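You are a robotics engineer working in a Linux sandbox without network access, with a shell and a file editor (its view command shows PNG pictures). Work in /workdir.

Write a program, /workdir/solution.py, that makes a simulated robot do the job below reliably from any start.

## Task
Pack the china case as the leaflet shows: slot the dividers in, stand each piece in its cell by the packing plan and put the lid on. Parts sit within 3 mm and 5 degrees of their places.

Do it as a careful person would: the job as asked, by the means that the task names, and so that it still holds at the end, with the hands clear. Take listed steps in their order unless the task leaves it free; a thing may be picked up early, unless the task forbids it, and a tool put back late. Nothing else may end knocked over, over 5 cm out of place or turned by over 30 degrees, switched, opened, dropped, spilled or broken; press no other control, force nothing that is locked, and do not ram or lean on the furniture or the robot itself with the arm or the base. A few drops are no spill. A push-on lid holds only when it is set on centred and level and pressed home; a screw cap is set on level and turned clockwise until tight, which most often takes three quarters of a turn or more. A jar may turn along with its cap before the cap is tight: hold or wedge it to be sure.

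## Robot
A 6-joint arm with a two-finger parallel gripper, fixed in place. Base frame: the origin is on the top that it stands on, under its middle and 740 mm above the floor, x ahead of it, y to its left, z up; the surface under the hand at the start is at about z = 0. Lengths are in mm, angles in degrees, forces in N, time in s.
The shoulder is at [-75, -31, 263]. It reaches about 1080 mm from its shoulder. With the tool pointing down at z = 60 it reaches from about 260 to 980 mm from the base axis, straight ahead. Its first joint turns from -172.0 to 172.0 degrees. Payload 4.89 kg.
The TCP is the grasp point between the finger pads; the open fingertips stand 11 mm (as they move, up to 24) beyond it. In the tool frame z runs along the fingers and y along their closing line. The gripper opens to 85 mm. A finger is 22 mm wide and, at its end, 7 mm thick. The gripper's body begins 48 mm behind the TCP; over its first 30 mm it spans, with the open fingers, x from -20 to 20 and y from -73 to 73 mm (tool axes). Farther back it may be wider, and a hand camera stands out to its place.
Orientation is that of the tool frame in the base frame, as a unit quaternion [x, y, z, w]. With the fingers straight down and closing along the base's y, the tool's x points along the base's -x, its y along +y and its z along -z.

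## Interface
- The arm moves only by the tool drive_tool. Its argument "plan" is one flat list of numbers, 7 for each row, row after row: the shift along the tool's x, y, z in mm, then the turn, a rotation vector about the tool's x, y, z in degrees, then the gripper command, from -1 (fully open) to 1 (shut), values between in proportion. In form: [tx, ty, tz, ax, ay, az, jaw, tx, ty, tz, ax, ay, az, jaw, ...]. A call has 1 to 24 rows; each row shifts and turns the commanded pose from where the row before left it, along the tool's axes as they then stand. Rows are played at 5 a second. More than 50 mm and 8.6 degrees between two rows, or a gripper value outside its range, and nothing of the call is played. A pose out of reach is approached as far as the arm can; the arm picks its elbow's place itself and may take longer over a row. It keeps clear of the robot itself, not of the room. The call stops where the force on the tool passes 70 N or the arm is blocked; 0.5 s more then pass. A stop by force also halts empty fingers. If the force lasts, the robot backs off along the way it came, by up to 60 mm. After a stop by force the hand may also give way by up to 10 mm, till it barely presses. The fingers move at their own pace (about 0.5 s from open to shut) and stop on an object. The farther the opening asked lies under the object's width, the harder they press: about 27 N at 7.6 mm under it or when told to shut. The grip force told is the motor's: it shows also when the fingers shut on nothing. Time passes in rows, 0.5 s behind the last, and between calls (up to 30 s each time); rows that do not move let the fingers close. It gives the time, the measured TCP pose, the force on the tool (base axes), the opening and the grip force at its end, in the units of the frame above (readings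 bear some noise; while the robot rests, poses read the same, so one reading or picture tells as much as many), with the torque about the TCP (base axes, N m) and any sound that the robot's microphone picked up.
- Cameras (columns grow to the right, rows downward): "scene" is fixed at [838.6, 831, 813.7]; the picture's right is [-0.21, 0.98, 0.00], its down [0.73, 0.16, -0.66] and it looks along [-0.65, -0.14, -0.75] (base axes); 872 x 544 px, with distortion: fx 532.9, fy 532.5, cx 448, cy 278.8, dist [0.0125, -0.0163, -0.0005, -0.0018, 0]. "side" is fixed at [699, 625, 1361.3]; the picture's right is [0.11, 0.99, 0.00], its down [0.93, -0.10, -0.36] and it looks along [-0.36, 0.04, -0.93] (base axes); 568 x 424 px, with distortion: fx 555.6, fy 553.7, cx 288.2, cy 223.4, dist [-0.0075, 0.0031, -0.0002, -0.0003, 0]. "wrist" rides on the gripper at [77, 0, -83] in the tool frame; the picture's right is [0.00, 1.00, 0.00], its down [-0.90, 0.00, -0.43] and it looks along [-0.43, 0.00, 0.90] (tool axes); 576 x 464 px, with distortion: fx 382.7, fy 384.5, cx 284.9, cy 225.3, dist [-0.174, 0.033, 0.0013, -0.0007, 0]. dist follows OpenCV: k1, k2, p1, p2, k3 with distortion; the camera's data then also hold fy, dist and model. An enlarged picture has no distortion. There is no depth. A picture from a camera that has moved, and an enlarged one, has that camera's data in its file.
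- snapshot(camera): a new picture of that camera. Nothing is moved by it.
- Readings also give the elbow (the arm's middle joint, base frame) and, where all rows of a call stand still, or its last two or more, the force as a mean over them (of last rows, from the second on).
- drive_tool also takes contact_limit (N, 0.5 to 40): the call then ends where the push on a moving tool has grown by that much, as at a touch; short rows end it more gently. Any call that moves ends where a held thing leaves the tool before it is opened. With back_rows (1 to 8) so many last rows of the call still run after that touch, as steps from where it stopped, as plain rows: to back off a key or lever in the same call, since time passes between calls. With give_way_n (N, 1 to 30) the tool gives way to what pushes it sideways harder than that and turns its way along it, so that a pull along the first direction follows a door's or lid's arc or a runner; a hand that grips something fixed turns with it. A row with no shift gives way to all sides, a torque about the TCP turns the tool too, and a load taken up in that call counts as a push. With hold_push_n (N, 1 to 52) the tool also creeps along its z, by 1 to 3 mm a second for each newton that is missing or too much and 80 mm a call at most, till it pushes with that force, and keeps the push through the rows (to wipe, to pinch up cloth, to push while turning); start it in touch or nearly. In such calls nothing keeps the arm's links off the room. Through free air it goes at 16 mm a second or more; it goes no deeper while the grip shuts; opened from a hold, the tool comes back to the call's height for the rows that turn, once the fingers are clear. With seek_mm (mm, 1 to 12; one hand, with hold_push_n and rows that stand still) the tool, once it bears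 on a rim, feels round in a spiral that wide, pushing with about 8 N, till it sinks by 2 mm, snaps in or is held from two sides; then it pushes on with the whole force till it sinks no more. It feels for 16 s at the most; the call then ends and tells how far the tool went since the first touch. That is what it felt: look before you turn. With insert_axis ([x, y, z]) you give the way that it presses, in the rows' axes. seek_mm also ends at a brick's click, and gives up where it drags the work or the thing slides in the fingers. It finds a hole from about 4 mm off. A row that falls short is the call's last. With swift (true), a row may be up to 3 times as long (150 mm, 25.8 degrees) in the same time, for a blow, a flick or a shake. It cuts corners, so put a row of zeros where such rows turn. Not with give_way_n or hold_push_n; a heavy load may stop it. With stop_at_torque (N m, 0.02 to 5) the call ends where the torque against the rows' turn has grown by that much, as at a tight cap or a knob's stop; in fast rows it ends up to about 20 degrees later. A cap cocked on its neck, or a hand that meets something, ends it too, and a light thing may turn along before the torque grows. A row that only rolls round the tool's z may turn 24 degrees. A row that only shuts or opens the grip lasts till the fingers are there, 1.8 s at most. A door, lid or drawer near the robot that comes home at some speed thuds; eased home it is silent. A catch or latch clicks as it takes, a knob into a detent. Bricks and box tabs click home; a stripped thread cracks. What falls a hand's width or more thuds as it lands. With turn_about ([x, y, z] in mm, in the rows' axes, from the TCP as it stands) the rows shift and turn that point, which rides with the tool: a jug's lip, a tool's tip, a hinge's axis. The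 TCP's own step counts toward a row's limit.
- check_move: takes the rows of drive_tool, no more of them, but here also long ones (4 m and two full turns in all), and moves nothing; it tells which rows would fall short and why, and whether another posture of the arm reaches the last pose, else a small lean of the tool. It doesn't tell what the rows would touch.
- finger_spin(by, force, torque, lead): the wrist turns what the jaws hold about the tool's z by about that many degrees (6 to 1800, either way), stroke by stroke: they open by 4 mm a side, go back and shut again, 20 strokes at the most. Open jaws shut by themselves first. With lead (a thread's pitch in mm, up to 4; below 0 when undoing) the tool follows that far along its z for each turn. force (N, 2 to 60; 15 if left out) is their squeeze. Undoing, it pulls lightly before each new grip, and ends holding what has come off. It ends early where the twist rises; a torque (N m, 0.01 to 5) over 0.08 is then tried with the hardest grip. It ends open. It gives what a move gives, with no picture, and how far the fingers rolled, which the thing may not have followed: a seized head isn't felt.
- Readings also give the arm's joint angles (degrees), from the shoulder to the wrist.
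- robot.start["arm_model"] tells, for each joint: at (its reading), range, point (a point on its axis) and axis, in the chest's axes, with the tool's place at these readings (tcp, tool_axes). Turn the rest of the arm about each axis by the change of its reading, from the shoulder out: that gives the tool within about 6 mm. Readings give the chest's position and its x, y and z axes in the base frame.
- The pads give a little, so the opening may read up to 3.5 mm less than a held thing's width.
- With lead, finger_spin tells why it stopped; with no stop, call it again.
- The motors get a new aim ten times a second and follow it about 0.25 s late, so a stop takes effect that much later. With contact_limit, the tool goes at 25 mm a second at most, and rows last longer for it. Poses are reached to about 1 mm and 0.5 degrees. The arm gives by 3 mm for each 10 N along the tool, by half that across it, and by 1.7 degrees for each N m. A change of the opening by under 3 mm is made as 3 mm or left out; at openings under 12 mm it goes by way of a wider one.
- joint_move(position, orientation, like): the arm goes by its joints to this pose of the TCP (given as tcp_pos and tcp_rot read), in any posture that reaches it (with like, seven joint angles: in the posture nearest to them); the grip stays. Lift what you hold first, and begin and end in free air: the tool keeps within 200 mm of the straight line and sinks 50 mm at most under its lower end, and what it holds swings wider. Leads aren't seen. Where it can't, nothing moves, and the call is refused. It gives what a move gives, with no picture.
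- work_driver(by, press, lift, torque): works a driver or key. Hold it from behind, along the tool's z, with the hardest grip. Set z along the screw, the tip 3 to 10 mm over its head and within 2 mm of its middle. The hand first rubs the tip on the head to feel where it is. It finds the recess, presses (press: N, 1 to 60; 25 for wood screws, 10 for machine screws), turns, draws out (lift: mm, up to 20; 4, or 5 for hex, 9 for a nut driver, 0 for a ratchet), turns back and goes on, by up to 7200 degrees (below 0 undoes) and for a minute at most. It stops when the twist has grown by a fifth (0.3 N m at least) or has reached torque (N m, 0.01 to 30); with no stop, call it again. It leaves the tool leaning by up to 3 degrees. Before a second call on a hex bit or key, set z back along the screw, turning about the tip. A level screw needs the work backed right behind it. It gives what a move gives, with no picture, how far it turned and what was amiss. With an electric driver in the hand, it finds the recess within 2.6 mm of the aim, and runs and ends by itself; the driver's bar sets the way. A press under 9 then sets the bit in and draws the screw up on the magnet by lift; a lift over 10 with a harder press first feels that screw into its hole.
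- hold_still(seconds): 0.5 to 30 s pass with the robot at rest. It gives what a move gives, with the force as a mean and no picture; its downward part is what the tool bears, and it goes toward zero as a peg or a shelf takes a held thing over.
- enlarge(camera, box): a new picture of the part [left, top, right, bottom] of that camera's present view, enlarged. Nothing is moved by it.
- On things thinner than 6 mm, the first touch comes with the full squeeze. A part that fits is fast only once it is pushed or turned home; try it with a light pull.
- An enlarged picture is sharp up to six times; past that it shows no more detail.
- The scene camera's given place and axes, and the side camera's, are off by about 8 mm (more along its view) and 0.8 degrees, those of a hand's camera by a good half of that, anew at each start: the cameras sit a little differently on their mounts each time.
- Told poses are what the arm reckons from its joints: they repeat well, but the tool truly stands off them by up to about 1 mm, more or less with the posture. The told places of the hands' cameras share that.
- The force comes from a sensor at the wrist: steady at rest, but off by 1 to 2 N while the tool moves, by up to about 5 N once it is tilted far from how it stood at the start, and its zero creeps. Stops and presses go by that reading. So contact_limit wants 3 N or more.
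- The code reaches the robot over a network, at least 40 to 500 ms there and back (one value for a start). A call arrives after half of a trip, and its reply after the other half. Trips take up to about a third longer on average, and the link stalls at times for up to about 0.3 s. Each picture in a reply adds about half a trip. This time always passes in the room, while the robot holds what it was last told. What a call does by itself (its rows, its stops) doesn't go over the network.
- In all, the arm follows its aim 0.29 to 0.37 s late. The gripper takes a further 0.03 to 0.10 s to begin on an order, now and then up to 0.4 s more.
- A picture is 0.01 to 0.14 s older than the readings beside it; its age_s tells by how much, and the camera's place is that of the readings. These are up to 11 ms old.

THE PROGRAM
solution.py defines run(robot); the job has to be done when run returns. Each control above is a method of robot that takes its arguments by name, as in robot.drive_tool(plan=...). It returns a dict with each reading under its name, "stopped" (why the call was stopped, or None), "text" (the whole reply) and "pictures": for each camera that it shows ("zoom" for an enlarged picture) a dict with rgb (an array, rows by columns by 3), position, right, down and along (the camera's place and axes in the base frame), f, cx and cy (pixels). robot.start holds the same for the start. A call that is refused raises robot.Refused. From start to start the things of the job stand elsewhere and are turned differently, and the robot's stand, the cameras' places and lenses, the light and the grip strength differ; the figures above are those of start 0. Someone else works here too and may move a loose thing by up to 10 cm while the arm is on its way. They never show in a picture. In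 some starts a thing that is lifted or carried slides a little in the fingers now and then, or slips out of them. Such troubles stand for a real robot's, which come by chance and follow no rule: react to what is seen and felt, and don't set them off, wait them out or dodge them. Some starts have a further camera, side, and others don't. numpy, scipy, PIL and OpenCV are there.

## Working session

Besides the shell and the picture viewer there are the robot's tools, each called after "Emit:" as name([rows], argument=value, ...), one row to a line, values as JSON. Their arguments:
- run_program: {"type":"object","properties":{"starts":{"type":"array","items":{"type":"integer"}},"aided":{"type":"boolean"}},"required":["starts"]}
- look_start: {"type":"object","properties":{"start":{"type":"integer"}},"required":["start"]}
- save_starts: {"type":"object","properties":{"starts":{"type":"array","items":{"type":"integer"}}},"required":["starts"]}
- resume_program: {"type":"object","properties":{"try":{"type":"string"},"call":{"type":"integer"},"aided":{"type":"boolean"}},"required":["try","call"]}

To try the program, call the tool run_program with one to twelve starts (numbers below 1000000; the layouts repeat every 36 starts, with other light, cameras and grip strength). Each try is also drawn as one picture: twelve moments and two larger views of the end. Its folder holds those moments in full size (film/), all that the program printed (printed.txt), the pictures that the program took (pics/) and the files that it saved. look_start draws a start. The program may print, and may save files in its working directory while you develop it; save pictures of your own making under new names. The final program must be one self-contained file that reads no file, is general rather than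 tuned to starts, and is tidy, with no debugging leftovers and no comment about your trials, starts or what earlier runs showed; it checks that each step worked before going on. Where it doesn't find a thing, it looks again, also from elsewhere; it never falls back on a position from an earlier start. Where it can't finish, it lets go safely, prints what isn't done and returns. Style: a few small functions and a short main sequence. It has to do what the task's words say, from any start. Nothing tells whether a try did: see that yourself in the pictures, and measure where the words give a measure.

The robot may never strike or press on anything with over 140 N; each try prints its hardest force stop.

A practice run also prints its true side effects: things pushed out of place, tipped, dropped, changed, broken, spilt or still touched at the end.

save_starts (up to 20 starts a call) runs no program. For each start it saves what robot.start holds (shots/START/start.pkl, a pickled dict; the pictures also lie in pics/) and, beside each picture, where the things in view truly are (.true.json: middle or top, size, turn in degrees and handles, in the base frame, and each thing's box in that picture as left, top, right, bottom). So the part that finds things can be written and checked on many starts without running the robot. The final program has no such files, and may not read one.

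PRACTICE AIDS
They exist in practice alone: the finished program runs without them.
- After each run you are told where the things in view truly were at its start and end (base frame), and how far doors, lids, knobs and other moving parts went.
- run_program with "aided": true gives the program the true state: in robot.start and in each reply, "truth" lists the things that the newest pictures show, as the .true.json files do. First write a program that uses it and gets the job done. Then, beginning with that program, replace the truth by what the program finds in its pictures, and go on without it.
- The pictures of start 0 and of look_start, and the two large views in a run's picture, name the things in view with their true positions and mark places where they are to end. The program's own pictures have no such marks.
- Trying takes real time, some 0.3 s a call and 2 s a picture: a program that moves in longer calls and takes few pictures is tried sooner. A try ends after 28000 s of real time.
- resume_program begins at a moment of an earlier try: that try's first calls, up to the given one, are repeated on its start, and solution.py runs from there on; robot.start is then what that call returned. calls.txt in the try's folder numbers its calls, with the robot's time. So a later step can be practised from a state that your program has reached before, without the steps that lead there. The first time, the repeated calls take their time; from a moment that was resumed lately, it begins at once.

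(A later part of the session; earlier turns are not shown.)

Emit:
run_program(starts=[63,64,98,99,100,102,103,104,105,106,107,135], aided=true)

```text
start 63: the program ran to its end; ended at 787 s after 521 calls; force stops 0; side effects: none; picture: runs/043_start63/film.png
truly, at the start (base frame, mm): china case middle [590.0, -173.0, 25.0], turned -50.0 degrees; long divider middle [547.0, 165.0, 26.0], turned -35.0 degrees; short divider middle [447.0, 149.0, 26.0], turned -35.0 degrees; short divider middle [567.0, 66.0, 26.0], turned -35.0 degrees; short divider middle [527.0, 136.0, 26.0], turned -35.0 degrees; egg cup middle [653.0, -59.0, 31.0], turned 59.0 degrees; egg cup middle [946.0, -348.0, 31.0], turned 131.0 degrees; egg cup middle [891.0, -468.0, 31.0], turned 150.0 degrees; egg cup middle [765.0, -255.0, 31.0], turned 26.0 degrees; cordial cup middle [857.0, -223.0, 32.0], turned 122.0 degrees; cordial cup middle [806.0, -172.0, 32.0], turned -17.0 degrees; salt shaker middle [851.0, -382.0, 33.0], turned 109.0 degrees; pepper shaker middle [756.0, -379.0, 33.0], turned -143.0 degrees; china case lid middle [361.0, 53.0, 33.0], turned -47.0 degrees
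truly, at the end (base frame, mm): china case middle [589.0, -173.0, 25.0], turned -50.0 degrees; long divider middle [589.0, -174.0, 29.0], turned 130.0 degrees; short divider middle [553.0, -131.0, 29.0], turned 40.0 degrees; short divider middle [626.0, -216.0, 29.0], turned 40.0 degrees; short divider middle [589.0, -174.0, 29.0], turned 40.0 degrees; egg cup middle [665.0, -220.0, 39.0], turned 104.0 degrees; egg cup middle [555.0, -90.0, 39.0], turned 106.0 degrees; egg cup middle [629.0, -177.0, 39.0], turned 132.0 degrees; egg cup middle [549.0, -170.0, 39.0], turned 71.0 degrees; cordial cup middle [514.0, -128.0, 40.0], turned 77.0 degrees; cordial cup middle [586.0, -211.0, 40.0], turned 26.0 degrees; salt shaker middle [622.0, -256.0, 41.0], turned 154.0 degrees; pepper shaker middle [593.0, -133.0, 41.0], turned -99.0 degrees; china case lid middle [589.0, -174.0, 73.0], turned 130.0 degrees

start 64: the program ran to its end; ended at 640 s after 554 calls; force stops 0; side effects: none; picture: runs/043_start64/film.png
truly, at the start (base frame, mm): china case middle [539.0, -291.0, 25.0], turned -46.0 degrees; long divider middle [458.0, 40.0, 26.0], turned -55.0 degrees; short divider middle [359.0, 61.0, 26.0], turned -55.0 degrees; short divider middle [441.0, -60.0, 26.0], turned -55.0 degrees; short divider middle [429.0, 20.0, 26.0], turned -55.0 degrees; egg cup middle [684.0, -206.0, 31.0], turned -4.0 degrees; egg cup middle [932.0, -489.0, 31.0], turned 66.0 degrees; egg cup middle [719.0, -273.0, 31.0], turned -145.0 degrees; egg cup middle [789.0, -615.0, 31.0], turned 73.0 degrees; cordial cup middle [675.0, -533.0, 32.0], turned 124.0 degrees; cordial cup middle [549.0, -535.0, 32.0], turned 28.0 degrees; salt shaker middle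 [730.0, -402.0, 33.0], turned 13.0 degrees; pepper shaker middle [617.0, -624.0, 33.0], turned 96.0 degrees; china case lid middle [256.0, -172.0, 33.0], turned -70.0 degrees
truly, at the end (base frame, mm): china case middle [539.0, -291.0, 25.0], turned -46.0 degrees; long divider middle [539.0, -291.0, 29.0], turned 134.0 degrees; short divider middle [501.0, -250.0, 29.0], turned -136.0 degrees; short divider middle [578.0, -332.0, 29.0], turned -136.0 degrees; short divider middle [540.0, -291.0, 29.0], turned -136.0 degrees; egg cup middle [617.0, -332.0, 39.0], turned -41.0 degrees; egg cup middle [501.0, -211.0, 39.0], turned 49.0 degrees; egg cup middle [579.0, -292.0, 39.0], turned -93.0 degrees; egg cup middle [500.0, -291.0, 39.0], turned 68.0 degrees; cordial cup middle [538.0, -331.0, 40.0], turned 169.0 degrees; cordial cup middle [460.0, -249.0, 40.0], turned 76.0 degrees; salt shaker middle [576.0, -371.0, 41.0], turned 58.0 degrees; pepper shaker middle [540.0, -252.0, 41.0], turned 141.0 degrees; china case lid middle [539.0, -291.0, 73.0], turned -46.0 degrees

start 98: the program ran to its end; ended at 697 s after 567 calls; force stops 0; side effects: none; picture: runs/043_start98/film.png
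truly, at the start (base frame, mm): china case middle [512.0, 113.0, 25.0], turned 144.0 degrees; long divider middle [853.0, 256.0, 26.0], turned -137.0 degrees; short divider middle [859.0, 357.0, 26.0], turned -137.0 degrees; short divider middle [752.0, 258.0, 26.0], turned -137.0 degrees; short divider middle [829.0, 282.0, 26.0], turned -137.0 degrees; egg cup middle [452.0, -203.0, 31.0], turned 39.0 degrees; egg cup middle [615.0, -72.0, 31.0], turned -28.0 degrees; egg cup middle [362.0, 44.0, 31.0], turned 121.0 degrees; egg cup middle [402.0, -23.0, 31.0], turned -89.0 degrees; cordial cup middle [478.0, -86.0, 32.0], turned -28.0 degrees; cordial cup middle [241.0, -103.0, 32.0], turned 7.0 degrees; salt shaker middle [349.0, -183.0, 33.0], turned 163.0 degrees; pepper shaker middle [291.0, -361.0, 33.0], turned -150.0 degrees; china case lid middle [609.0, 371.0, 33.0], turned -162.0 degrees
truly, at the end (base frame, mm): china case middle [513.0, 113.0, 25.0], turned 144.0 degrees; long divider middle [513.0, 113.0, 29.0], turned 144.0 degrees; short divider middle [468.0, 147.0, 29.0], turned -126.0 degrees; short divider middle [558.0, 80.0, 29.0], turned -126.0 degrees; short divider middle [512.0, 113.0, 29.0], turned -126.0 degrees; egg cup middle [564.0, 42.0, 39.0], turned 84.0 degrees; egg cup middle [428.0, 140.0, 39.0], turned 22.0 degrees; egg cup middle [551.0, 119.0, 39.0], turned 169.0 degrees; egg cup middle [473.0, 106.0, 39.0], turned -47.0 degrees; cordial cup middle [597.0, 86.0, 40.0], turned 18.0 degrees; cordial cup middle [506.0, 154.0, 40.0], turned -14.0 degrees; salt shaker middle [461.0, 186.0, 41.0], turned -152.0 degrees; pepper shaker middle [519.0, 75.0, 41.0], turned -105.0 degrees; china case lid middle [513.0, 113.0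, 73.0], turned 144.0 degrees

start 99: the program ran to its end; ended at 546 s after 519 calls; force stops 0; side effects: none; picture: runs/043_start99/film.png
truly, at the start (base frame, mm): china case middle [590.0, -173.0, 25.0], turned -50.0 degrees; long divider middle [547.0, 165.0, 26.0], turned -35.0 degrees; short divider middle [447.0, 149.0, 26.0], turned -35.0 degrees; short divider middle [567.0, 66.0, 26.0], turned -35.0 degrees; short divider middle [527.0, 136.0, 26.0], turned -35.0 degrees; egg cup middle [653.0, -59.0, 31.0], turned 59.0 degrees; egg cup middle [946.0, -348.0, 31.0], turned 131.0 degrees; egg cup middle [891.0, -468.0, 31.0], turned 150.0 degrees; egg cup middle [765.0, -255.0, 31.0], turned 26.0 degrees; cordial cup middle [857.0, -223.0, 32.0], turned 122.0 degrees; cordial cup middle [806.0, -172.0, 32.0], turned -17.0 degrees; salt shaker middle [851.0, -382.0, 33.0], turned 109.0 degrees; pepper shaker middle [756.0, -379.0, 33.0], turned -143.0 degrees; china case lid middle [361.0, 53.0, 33.0], turned -47.0 degrees
truly, at the end (base frame, mm): china case middle [590.0, -174.0, 25.0], turned -50.0 degrees; long divider middle [590.0, -174.0, 29.0], turned -50.0 degrees; short divider middle [554.0, -132.0, 29.0], turned 40.0 degrees; short divider middle [626.0, -217.0, 29.0], turned 40.0 degrees; short divider middle [589.0, -174.0, 29.0], turned 41.0 degrees; egg cup middle [556.0, -92.0, 39.0], turned 104.0 degrees; egg cup middle [666.0, -220.0, 39.0], turned 106.0 degrees; egg cup middle [550.0, -172.0, 39.0], turned 135.0 degrees; egg cup middle [628.0, -177.0, 39.0], turned -18.0 degrees; cordial cup middle [514.0, -128.0, 40.0], turned 167.0 degrees; cordial cup middle [587.0, -214.0, 40.0], turned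 -63.0 degrees; salt shaker middle [623.0, -256.0, 41.0], turned 64.0 degrees; pepper shaker middle [593.0, -135.0, 41.0], turned -99.0 degrees; china case lid middle [590.0, -174.0, 73.0], turned 130.0 degrees

start 100: the program ran to its end; ended at 582 s after 528 calls; force stops 0; side effects: none; picture: runs/043_start100/film.png
truly, at the start (base frame, mm): china case middle [539.0, -290.0, 25.0], turned -46.0 degrees; long divider middle [458.0, 40.0, 26.0], turned -55.0 degrees; short divider middle [359.0, 61.0, 26.0], turned -55.0 degrees; short divider middle [441.0, -60.0, 26.0], turned -55.0 degrees; short divider middle [429.0, 20.0, 26.0], turned -55.0 degrees; egg cup middle [684.0, -205.0, 31.0], turned -4.0 degrees; egg cup middle [932.0, -488.0, 31.0], turned 66.0 degrees; egg cup middle [719.0, -273.0, 31.0], turned -145.0 degrees; egg cup middle [789.0, -614.0, 31.0], turned 74.0 degrees; cordial cup middle [675.0, -533.0, 32.0], turned 124.0 degrees; cordial cup middle [549.0, -535.0, 32.0], turned 28.0 degrees; salt shaker middle [730.0, -402.0, 33.0], turned 13.0 degrees; pepper shaker middle [617.0, -624.0, 33.0], turned 96.0 degrees; china case lid middle [256.0, -172.0, 33.0], turned -70.0 degrees
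truly, at the end (base frame, mm): china case middle [539.0, -290.0, 25.0], turned -46.0 degrees; long divider middle [539.0, -291.0, 29.0], turned 134.0 degrees; short divider middle [499.0, -251.0, 29.0], turned -136.0 degrees; short divider middle [578.0, -331.0, 29.0], turned -136.0 degrees; short divider middle [539.0, -291.0, 29.0], turned -136.0 degrees; egg cup middle [617.0, -332.0, 39.0], turned -49.0 degrees; egg cup middle [502.0, -209.0, 39.0], turned 31.0 degrees; egg cup middle [499.0, -288.0, 39.0], turned -100.0 degrees; egg cup middle [579.0, -291.0, 39.0], turned 64.0 degrees; cordial cup middle [538.0, -330.0, 40.0], turned 169.0 degrees; cordial cup middle [461.0, -249.0, 40.0], turned -17.0 degrees; salt shaker middle [577.0, -369.0, 41.0], turned 59.0 degrees; pepper shaker middle [540.0, -251.0, 41.0], turned 141.0 degrees; china case lid middle [539.0, -290.0, 73.0], turned -46.0 degrees

start 102: the program ran to its end; ended at 745 s after 551 calls; force stops 0; side effects: none; picture: runs/043_start102/film.png
truly, at the start (base frame, mm): china case middle [523.0, -297.0, 25.0], turned -45.0 degrees; long divider middle [542.0, -21.0, 26.0], turned -56.0 degrees; short divider middle [443.0, -1.0, 26.0], turned -56.0 degrees; short divider middle [525.0, -121.0, 26.0], turned -56.0 degrees; short divider middle [513.0, -41.0, 26.0], turned -56.0 degrees; egg cup middle [881.0, -369.0, 31.0], turned -165.0 degrees; egg cup middle [558.0, -497.0, 31.0], turned 76.0 degrees; egg cup middle [671.0, -264.0, 31.0], turned -82.0 degrees; egg cup middle [851.0, -692.0, 31.0], turned 5.0 degrees; cordial cup middle [951.0, -454.0, 32.0], turned -160.0 degrees; cordial cup middle [714.0, -441.0, 32.0], turned 23.0 degrees; salt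 shaker middle [759.0, -222.0, 33.0], turned -25.0 degrees; pepper shaker middle [444.0, -554.0, 33.0], turned -33.0 degrees; china case lid middle [304.0, -117.0, 33.0], turned -57.0 degrees; divider rack middle [513.0, -41.0, 9.0], turned -56.0 degrees
truly, at the end (base frame, mm): china case middle [524.0, -297.0, 25.0], turned -46.0 degrees; long divider middle [524.0, -297.0, 29.0], turned 135.0 degrees; short divider middle [484.0, -258.0, 29.0], turned -136.0 degrees; short divider middle [563.0, -337.0, 29.0], turned -136.0 degrees; short divider middle [524.0, -297.0, 29.0], turned -136.0 degrees; egg cup middle [484.0, -217.0, 39.0], turned 149.0 degrees; egg cup middle [602.0, -337.0, 39.0], turned 122.0 degrees; egg cup middle [484.0, -297.0, 39.0], turned -38.0 degrees; egg cup middle [563.0, -298.0, 39.0], turned 36.0 degrees; cordial cup middle [523.0, -336.0, 40.0], turned -165.0 degrees; cordial cup middle [446.0, -257.0, 40.0], turned 68.0 degrees; salt shaker middle [563.0, -377.0, 41.0], turned 20.0 degrees; pepper shaker middle [525.0, -258.0, 41.0], turned -78.0 degrees; china case lid middle [524.0, -297.0, 73.0], turned -46.0 degrees; divider rack middle [513.0, -41.0, 9.0], turned -56.0 degrees

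start 103: the program ran to its end; ended at 601 s after 514 calls; force stops 0; side effects: none; picture: runs/043_start103/film.png
truly, at the start (base frame, mm): china case middle [648.0, -285.0, 25.0], turned -47.0 degrees; long divider middle [542.0, 57.0, 26.0], turned -68.0 degrees; short divider middle [450.0, 99.0, 26.0], turned -68.0 degrees; short divider middle [504.0, -37.0, 26.0], turned -68.0 degrees; short divider middle [509.0, 44.0, 26.0], turned -68.0 degrees; egg cup middle [874.0, -451.0, 31.0], turned 166.0 degrees; egg cup middle [964.0, -437.0, 31.0], turned 147.0 degrees; egg cup middle [490.0, -528.0, 31.0], turned -140.0 degrees; egg cup middle [884.0, -307.0, 31.0], turned -137.0 degrees; cordial cup middle [830.0, -221.0, 32.0], turned -18.0 degrees; cordial cup middle [844.0, -367.0, 32.0], turned 2.0 degrees; salt shaker middle [736.0, -118.0, 33.0], turned 107.0 degrees; pepper shaker middle [745.0, -451.0, 33.0], turned 168.0 degrees; china case lid middle [340.0, -176.0, 33.0], turned -24.0 degrees; divider rack middle [509.0, 44.0, 9.0], turned -68.0 degrees; leaflet middle [736.0, 125.0, 133.0], turned -46.0 degrees
truly, at the end (base frame, mm): china case middle [648.0, -286.0, 25.0], turned -47.0 degrees; long divider middle [648.0, -286.0, 29.0], turned 133.0 degrees; short divider middle [609.0, -245.0, 29.0], turned -137.0 degrees; short divider middle [686.0, -328.0, 29.0], turned -137.0 degrees; egg cup middle [726.0, -329.0, 39.0], turned 151.0 degrees; egg cup middle [612.0, -205.0, 39.0], turned 112.0 degrees; egg cup middle [688.0, -288.0, 39.0], turned -94.0 degrees; egg cup middle [609.0, -284.0, 39.0], turned -92.0 degrees; cordial cup middle [571.0, -244.0, 40.0], turned 27.0 degrees; cordial cup middle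 [647.0, -326.0, 40.0], turned 48.0 degrees; salt shaker middle [685.0, -367.0, 41.0], turned 151.0 degrees; pepper shaker middle [649.0, -247.0, 41.0], turned 123.0 degrees; china case lid middle [648.0, -286.0, 73.0], turned 133.0 degrees

start 104: the program ran to its end; ended at 769 s after 533 calls; force stops 0; side effects: none; picture: runs/043_start104/film.png
truly, at the start (base frame, mm): china case middle [512.0, -176.0, 25.0], turned 2.0 degrees; long divider middle [435.0, 207.0, 26.0], turned -41.0 degrees; short divider middle [334.0, 202.0, 26.0], turned -41.0 degrees; short divider middle [444.0, 106.0, 26.0], turned -41.0 degrees; short divider middle [412.0, 181.0, 26.0], turned -41.0 degrees; egg cup middle [662.0, -292.0, 31.0], turned -168.0 degrees; egg cup middle [860.0, -366.0, 31.0], turned -145.0 degrees; egg cup middle [477.0, -420.0, 31.0], turned 51.0 degrees; egg cup middle [770.0, -52.0, 31.0], turned -107.0 degrees; cordial cup middle [845.0, -116.0, 32.0], turned -9.0 degrees; cordial cup middle [779.0, -192.0, 32.0], turned -71.0 degrees; salt shaker middle [812.0, -284.0, 33.0], turned -108.0 degrees; pepper shaker middle [946.0, -262.0, 33.0], turned 39.0 degrees; china case lid middle [258.0, -22.0, 33.0], turned -47.0 degrees
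truly, at the end (base frame, mm): china case middle [513.0, -178.0, 25.0], turned 2.0 degrees; long divider middle [513.0, -178.0, 29.0], turned 2.0 degrees; short divider middle [457.0, -180.0, 29.0], turned -87.0 degrees; short divider middle [569.0, -176.0, 29.0], turned -88.0 degrees; short divider middle [513.0, -178.0, 29.0], turned -88.0 degrees; egg cup middle [427.0, -154.0, 39.0], turned 148.0 degrees; egg cup middle [595.0, -146.0, 39.0], turned 169.0 degrees; egg cup middle [486.0, -207.0, 39.0], turned 7.0 degrees; egg cup middle [538.0, -149.0, 39.0], turned -153.0 degrees; cordial cup middle [429.0, -210.0, 40.0], turned -54.0 degrees; cordial cup middle [541.0, -205.0, 40.0], turned -115.0 degrees; salt shaker middle [597.0, -202.0, 41.0], turned -152.0 degrees; pepper shaker middle [483.0, -150.0, 41.0], turned -25.0 degrees; china case lid middle [513.0, -177.0, 73.0], turned 2.0 degrees

start 105: the program ran to its end; ended at 653 s after 557 calls; force stops 0; side effects: none; picture: runs/043_start105/film.png
truly, at the start (base frame, mm): china case middle [492.0, -397.0, 25.0], turned -85.0 degrees; long divider middle [376.0, -56.0, 26.0], turned -48.0 degrees; short divider middle [275.0, -50.0, 26.0], turned -48.0 degrees; short divider middle [374.0, -157.0, 26.0], turned -48.0 degrees; short divider middle [350.0, -80.0, 26.0], turned -48.0 degrees; egg cup middle [624.0, -262.0, 31.0], turned -44.0 degrees; egg cup middle [873.0, -518.0, 31.0], turned 97.0 degrees; egg cup middle [532.0, -633.0, 31.0], turned 17.0 degrees; egg cup middle [752.0, -530.0, 31.0], turned 49.0 degrees; cordial cup middle [635.0, -654.0, 32.0], turned 127.0 degrees; cordial cup middle [654.0, -506.0, 32.0], turned 29.0 degrees; salt shaker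 middle [613.0, -573.0, 33.0], turned 85.0 degrees; pepper shaker middle [447.0, -684.0, 33.0], turned 42.0 degrees; china case lid middle [187.0, -282.0, 33.0], turned -61.0 degrees; leaflet middle [591.0, -27.0, 133.0], turned -44.0 degrees; divider rack middle [350.0, -80.0, 9.0], turned -48.0 degrees
truly, at the end (base frame, mm): china case middle [492.0, -398.0, 25.0], turned -85.0 degrees; long divider middle [492.0, -398.0, 29.0], turned -85.0 degrees; short divider middle [488.0, -343.0, 29.0], turned 5.0 degrees; short divider middle [496.0, -454.0, 29.0], turned 5.0 degrees; short divider middle [491.0, -398.0, 29.0], turned 5.0 degrees; egg cup middle [526.0, -480.0, 39.0], turned 1.0 degrees; egg cup middle [514.0, -313.0, 39.0], turned 40.0 degrees; egg cup middle [461.0, -373.0, 39.0], turned 62.0 degrees; egg cup middle [522.0, -424.0, 39.0], turned 3.0 degrees; cordial cup middle [467.0, -428.0, 40.0], turned 81.0 degrees; cordial cup middle [457.0, -317.0, 40.0], turned 73.0 degrees; salt shaker middle [470.0, -484.0, 41.0], turned 40.0 degrees; pepper shaker middle [517.0, -368.0, 41.0], turned -3.0 degrees; china case lid middle [492.0, -399.0, 73.0], turned -85.0 degrees

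start 106: the program ran to its end; ended at 681 s after 580 calls; force stops 0; side effects: none; picture: runs/043_start106/film.png
truly, at the start (base frame, mm): china case middle [534.0, -223.0, 25.0], turned -171.0 degrees; long divider middle [464.0, 104.0, 26.0], turned -44.0 degrees; short divider middle [363.0, 103.0, 26.0], turned -44.0 degrees; short divider middle [469.0, 3.0, 26.0], turned -44.0 degrees; short divider middle [440.0, 79.0, 26.0], turned -44.0 degrees; egg cup middle [778.0, -187.0, 31.0], turned 117.0 degrees; egg cup middle [636.0, -592.0, 31.0], turned -5.0 degrees; egg cup middle [887.0, -420.0, 31.0], turned 23.0 degrees; egg cup middle [953.0, -324.0, 31.0], turned 36.0 degrees; cordial cup middle [731.0, -355.0, 32.0], turned 62.0 degrees; cordial cup middle [580.0, -530.0, 32.0], turned -84.0 degrees; salt shaker middle [606.0, -393.0, 33.0], turned -65.0 degrees; pepper shaker middle [877.0, -296.0, 33.0], turned 41.0 degrees; china case lid middle [288.0, -73.0, 33.0], turned -44.0 degrees
truly, at the end (base frame, mm): china case middle [535.0, -225.0, 25.0], turned -171.0 degrees; long divider middle [535.0, -225.0, 29.0], turned 9.0 degrees; short divider middle [590.0, -216.0, 29.0], turned -81.0 degrees; short divider middle [480.0, -233.0, 29.0], turned -81.0 degrees; short divider middle [535.0, -225.0, 29.0], turned -81.0 degrees; egg cup middle [456.0, -266.0, 39.0], turned 72.0 degrees; egg cup middle [623.0, -238.0, 39.0], turned -50.0 degrees; egg cup middle [559.0, -193.0, 39.0], turned 54.0 degrees; egg cup middle [513.0, -256.0, 39.0], turned 94.0 degrees; cordial cup middle [504.0, -201.0, 40.0], turned 18.0 degrees; cordial cup middle [614.0, -185.0, 40.0], turned -39.0 degrees; salt shaker middle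 [447.0, -210.0, 41.0], turned -19.0 degrees; pepper shaker middle [568.0, -248.0, 41.0], turned -6.0 degrees; china case lid middle [534.0, -225.0, 73.0], turned 9.0 degrees

start 107: the program ran to its end; ended at 842 s after 564 calls; force stops 0; side effects: none; picture: runs/043_start107/film.png
truly, at the start (base frame, mm): china case middle [591.0, -325.0, 25.0], turned -47.0 degrees; long divider middle [878.0, -426.0, 26.0], turned 164.0 degrees; short divider middle [967.0, -379.0, 26.0], turned 164.0 degrees; short divider middle [826.0, -339.0, 26.0], turned 164.0 degrees; short divider middle [887.0, -393.0, 26.0], turned 164.0 degrees; egg cup middle [480.0, -96.0, 31.0], turned -6.0 degrees; egg cup middle [377.0, -435.0, 31.0], turned 143.0 degrees; egg cup middle [386.0, -247.0, 31.0], turned 20.0 degrees; egg cup middle [262.0, -114.0, 31.0], turned -114.0 degrees; cordial cup middle [154.0, -439.0, 32.0], turned -111.0 degrees; cordial cup middle [631.0, -144.0, 32.0], turned 25.0 degrees; salt shaker middle [274.0, -347.0, 33.0], turned 0.0 degrees; pepper shaker middle [506.0, 47.0, 33.0], turned 160.0 degrees; china case lid middle [915.0, -168.0, 33.0], turned -171.0 degrees
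truly, at the end (base frame, mm): china case middle [591.0, -325.0, 25.0], turned -47.0 degrees; long divider middle [591.0, -325.0, 29.0], turned 133.0 degrees; short divider middle [630.0, -366.0, 29.0], turned -137.0 degrees; short divider middle [553.0, -285.0, 29.0], turned -137.0 degrees; short divider middle [591.0, -326.0, 29.0], turned -137.0 degrees; egg cup middle [668.0, -369.0, 39.0], turned 39.0 degrees; egg cup middle [554.0, -245.0, 39.0], turned -171.0 degrees; egg cup middle [630.0, -328.0, 39.0], turned 65.0 degrees; egg cup middle [551.0, -325.0, 39.0], turned -143.0 degrees; cordial cup middle [590.0, -366.0, 40.0], turned -151.0 degrees; cordial cup middle [513.0, -283.0, 40.0], turned -21.0 degrees; salt shaker middle [627.0, -407.0, 41.0], turned -45.0 degrees; pepper shaker middle [592.0, -287.0, 41.0], turned -156.0 degrees; china case lid middle [590.0, -325.0, 73.0], turned 133.0 degrees; leaflet middle [746.0, -605.0, 133.0], turned -179.0 degrees; packing plan middle [346.0, -571.0, 113.0], turned 180.0 degrees

start 135: the program ran to its end; ended at 899 s after 549 calls; force stops 0; side effects: none; picture: runs/043_start135/film.png
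truly, at the start (base frame, mm): china case middle [590.0, -173.0, 25.0], turned -50.0 degrees; long divider middle [547.0, 165.0, 26.0], turned -35.0 degrees; short divider middle [447.0, 149.0, 26.0], turned -35.0 degrees; short divider middle [567.0, 65.0, 26.0], turned -35.0 degrees; short divider middle [527.0, 136.0, 26.0], turned -35.0 degrees; egg cup middle [653.0, -59.0, 31.0], turned 59.0 degrees; egg cup middle [946.0, -348.0, 31.0], turned 131.0 degrees; egg cup middle [891.0, -469.0, 31.0], turned 150.0 degrees; egg cup middle [764.0, -255.0, 31.0], turned 26.0 degrees; cordial cup middle [857.0, -223.0, 32.0], turned 122.0 degrees; cordial cup middle [805.0, -172.0, 32.0], turned -17.0 degrees; salt shaker middle [851.0, -382.0, 33.0], turned 109.0 degrees; pepper shaker middle [756.0, -379.0, 33.0], turned -143.0 degrees; china case lid middle [361.0, 53.0, 33.0], turned -47.0 degrees
truly, at the end (base frame, mm): china case middle [589.0, -173.0, 25.0], turned -50.0 degrees; long divider middle [590.0, -173.0, 29.0], turned 130.0 degrees; short divider middle [553.0, -130.0, 29.0], turned 40.0 degrees; short divider middle [627.0, -215.0, 29.0], turned 40.0 degrees; short divider middle [590.0, -173.0, 29.0], turned 40.0 degrees; egg cup middle [665.0, -219.0, 39.0], turned 15.0 degrees; egg cup middle [556.0, -92.0, 39.0], turned 106.0 degrees; egg cup middle [629.0, -177.0, 39.0], turned 122.0 degrees; egg cup middle [550.0, -169.0, 39.0], turned -12.0 degrees; cordial cup middle [514.0, -127.0, 40.0], turned 77.0 degrees; cordial cup middle [587.0, -212.0, 40.0], turned -62.0 degrees; salt shaker middle [623.0, -255.0, 41.0], turned 154.0 degrees; pepper shaker middle [593.0, -133.0, 41.0], turned 172.0 degrees; china case lid middle [590.0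, -174.0, 73.0], turned 130.0 degrees
```

```bash
cd /workdir && python3 dev/ver.py 043 && wc -l dev/s*.py solution.py
```

```text
63 n8+4 piece 1.6 div 1.0 lid 1.0 z73 tilt 0 | 
64 n8+4 piece 1.2 div 1.2 lid 0.0 z73 tilt 0 | 242:fingers missed the yellow egg cup
98 n8+4 piece 2.1 div 1.1 lid 0.0 z73 tilt 0 | 283:yellow egg cup is no longer there
99 n8+4 piece 1.6 div 1.0 lid 0.0 z73 tilt 0 | 
100 n8+4 piece 1.7 div 1.7 lid 0.0 z73 tilt 0 | 
102 n8+4 piece 1.8 div 1.7 lid 0.0 z73 tilt 0 | 
103 n8+4 piece 0.9 div 1.1 lid 0.0 z73 tilt 0 | 
104 n8+4 piece 2.0 div 0.1 lid 1.0 z73 tilt 0 | 
105 n8+4 piece 1.8 div 1.2 lid 1.0 z73 tilt 0 | 
106 n8+4 piece 1.6 div 0.8 lid 1.0 z73 tilt 0 | 248:yellow egg cup is no longer there
107 n8+4 piece 1.8 div 1.0 lid 1.0 z73 tilt 0 | 269:fingers missed the yellow egg cup
135 n8+4 piece 1.5 div 2.2 lid 1.4 z73 tilt 0 | 163:short divider SLIP
   184 dev/s1_shapes.py
   373 dev/s2_vision.py
   217 dev/s3_arm.py
   204 dev/s4_bench.py
   259 dev/s5_hands.py
   202 dev/s6_job.py
     8 dev/show.py
     2 dev/sub.py
    21 dev/sum.py
  1491 solution.py
  2961 total
```

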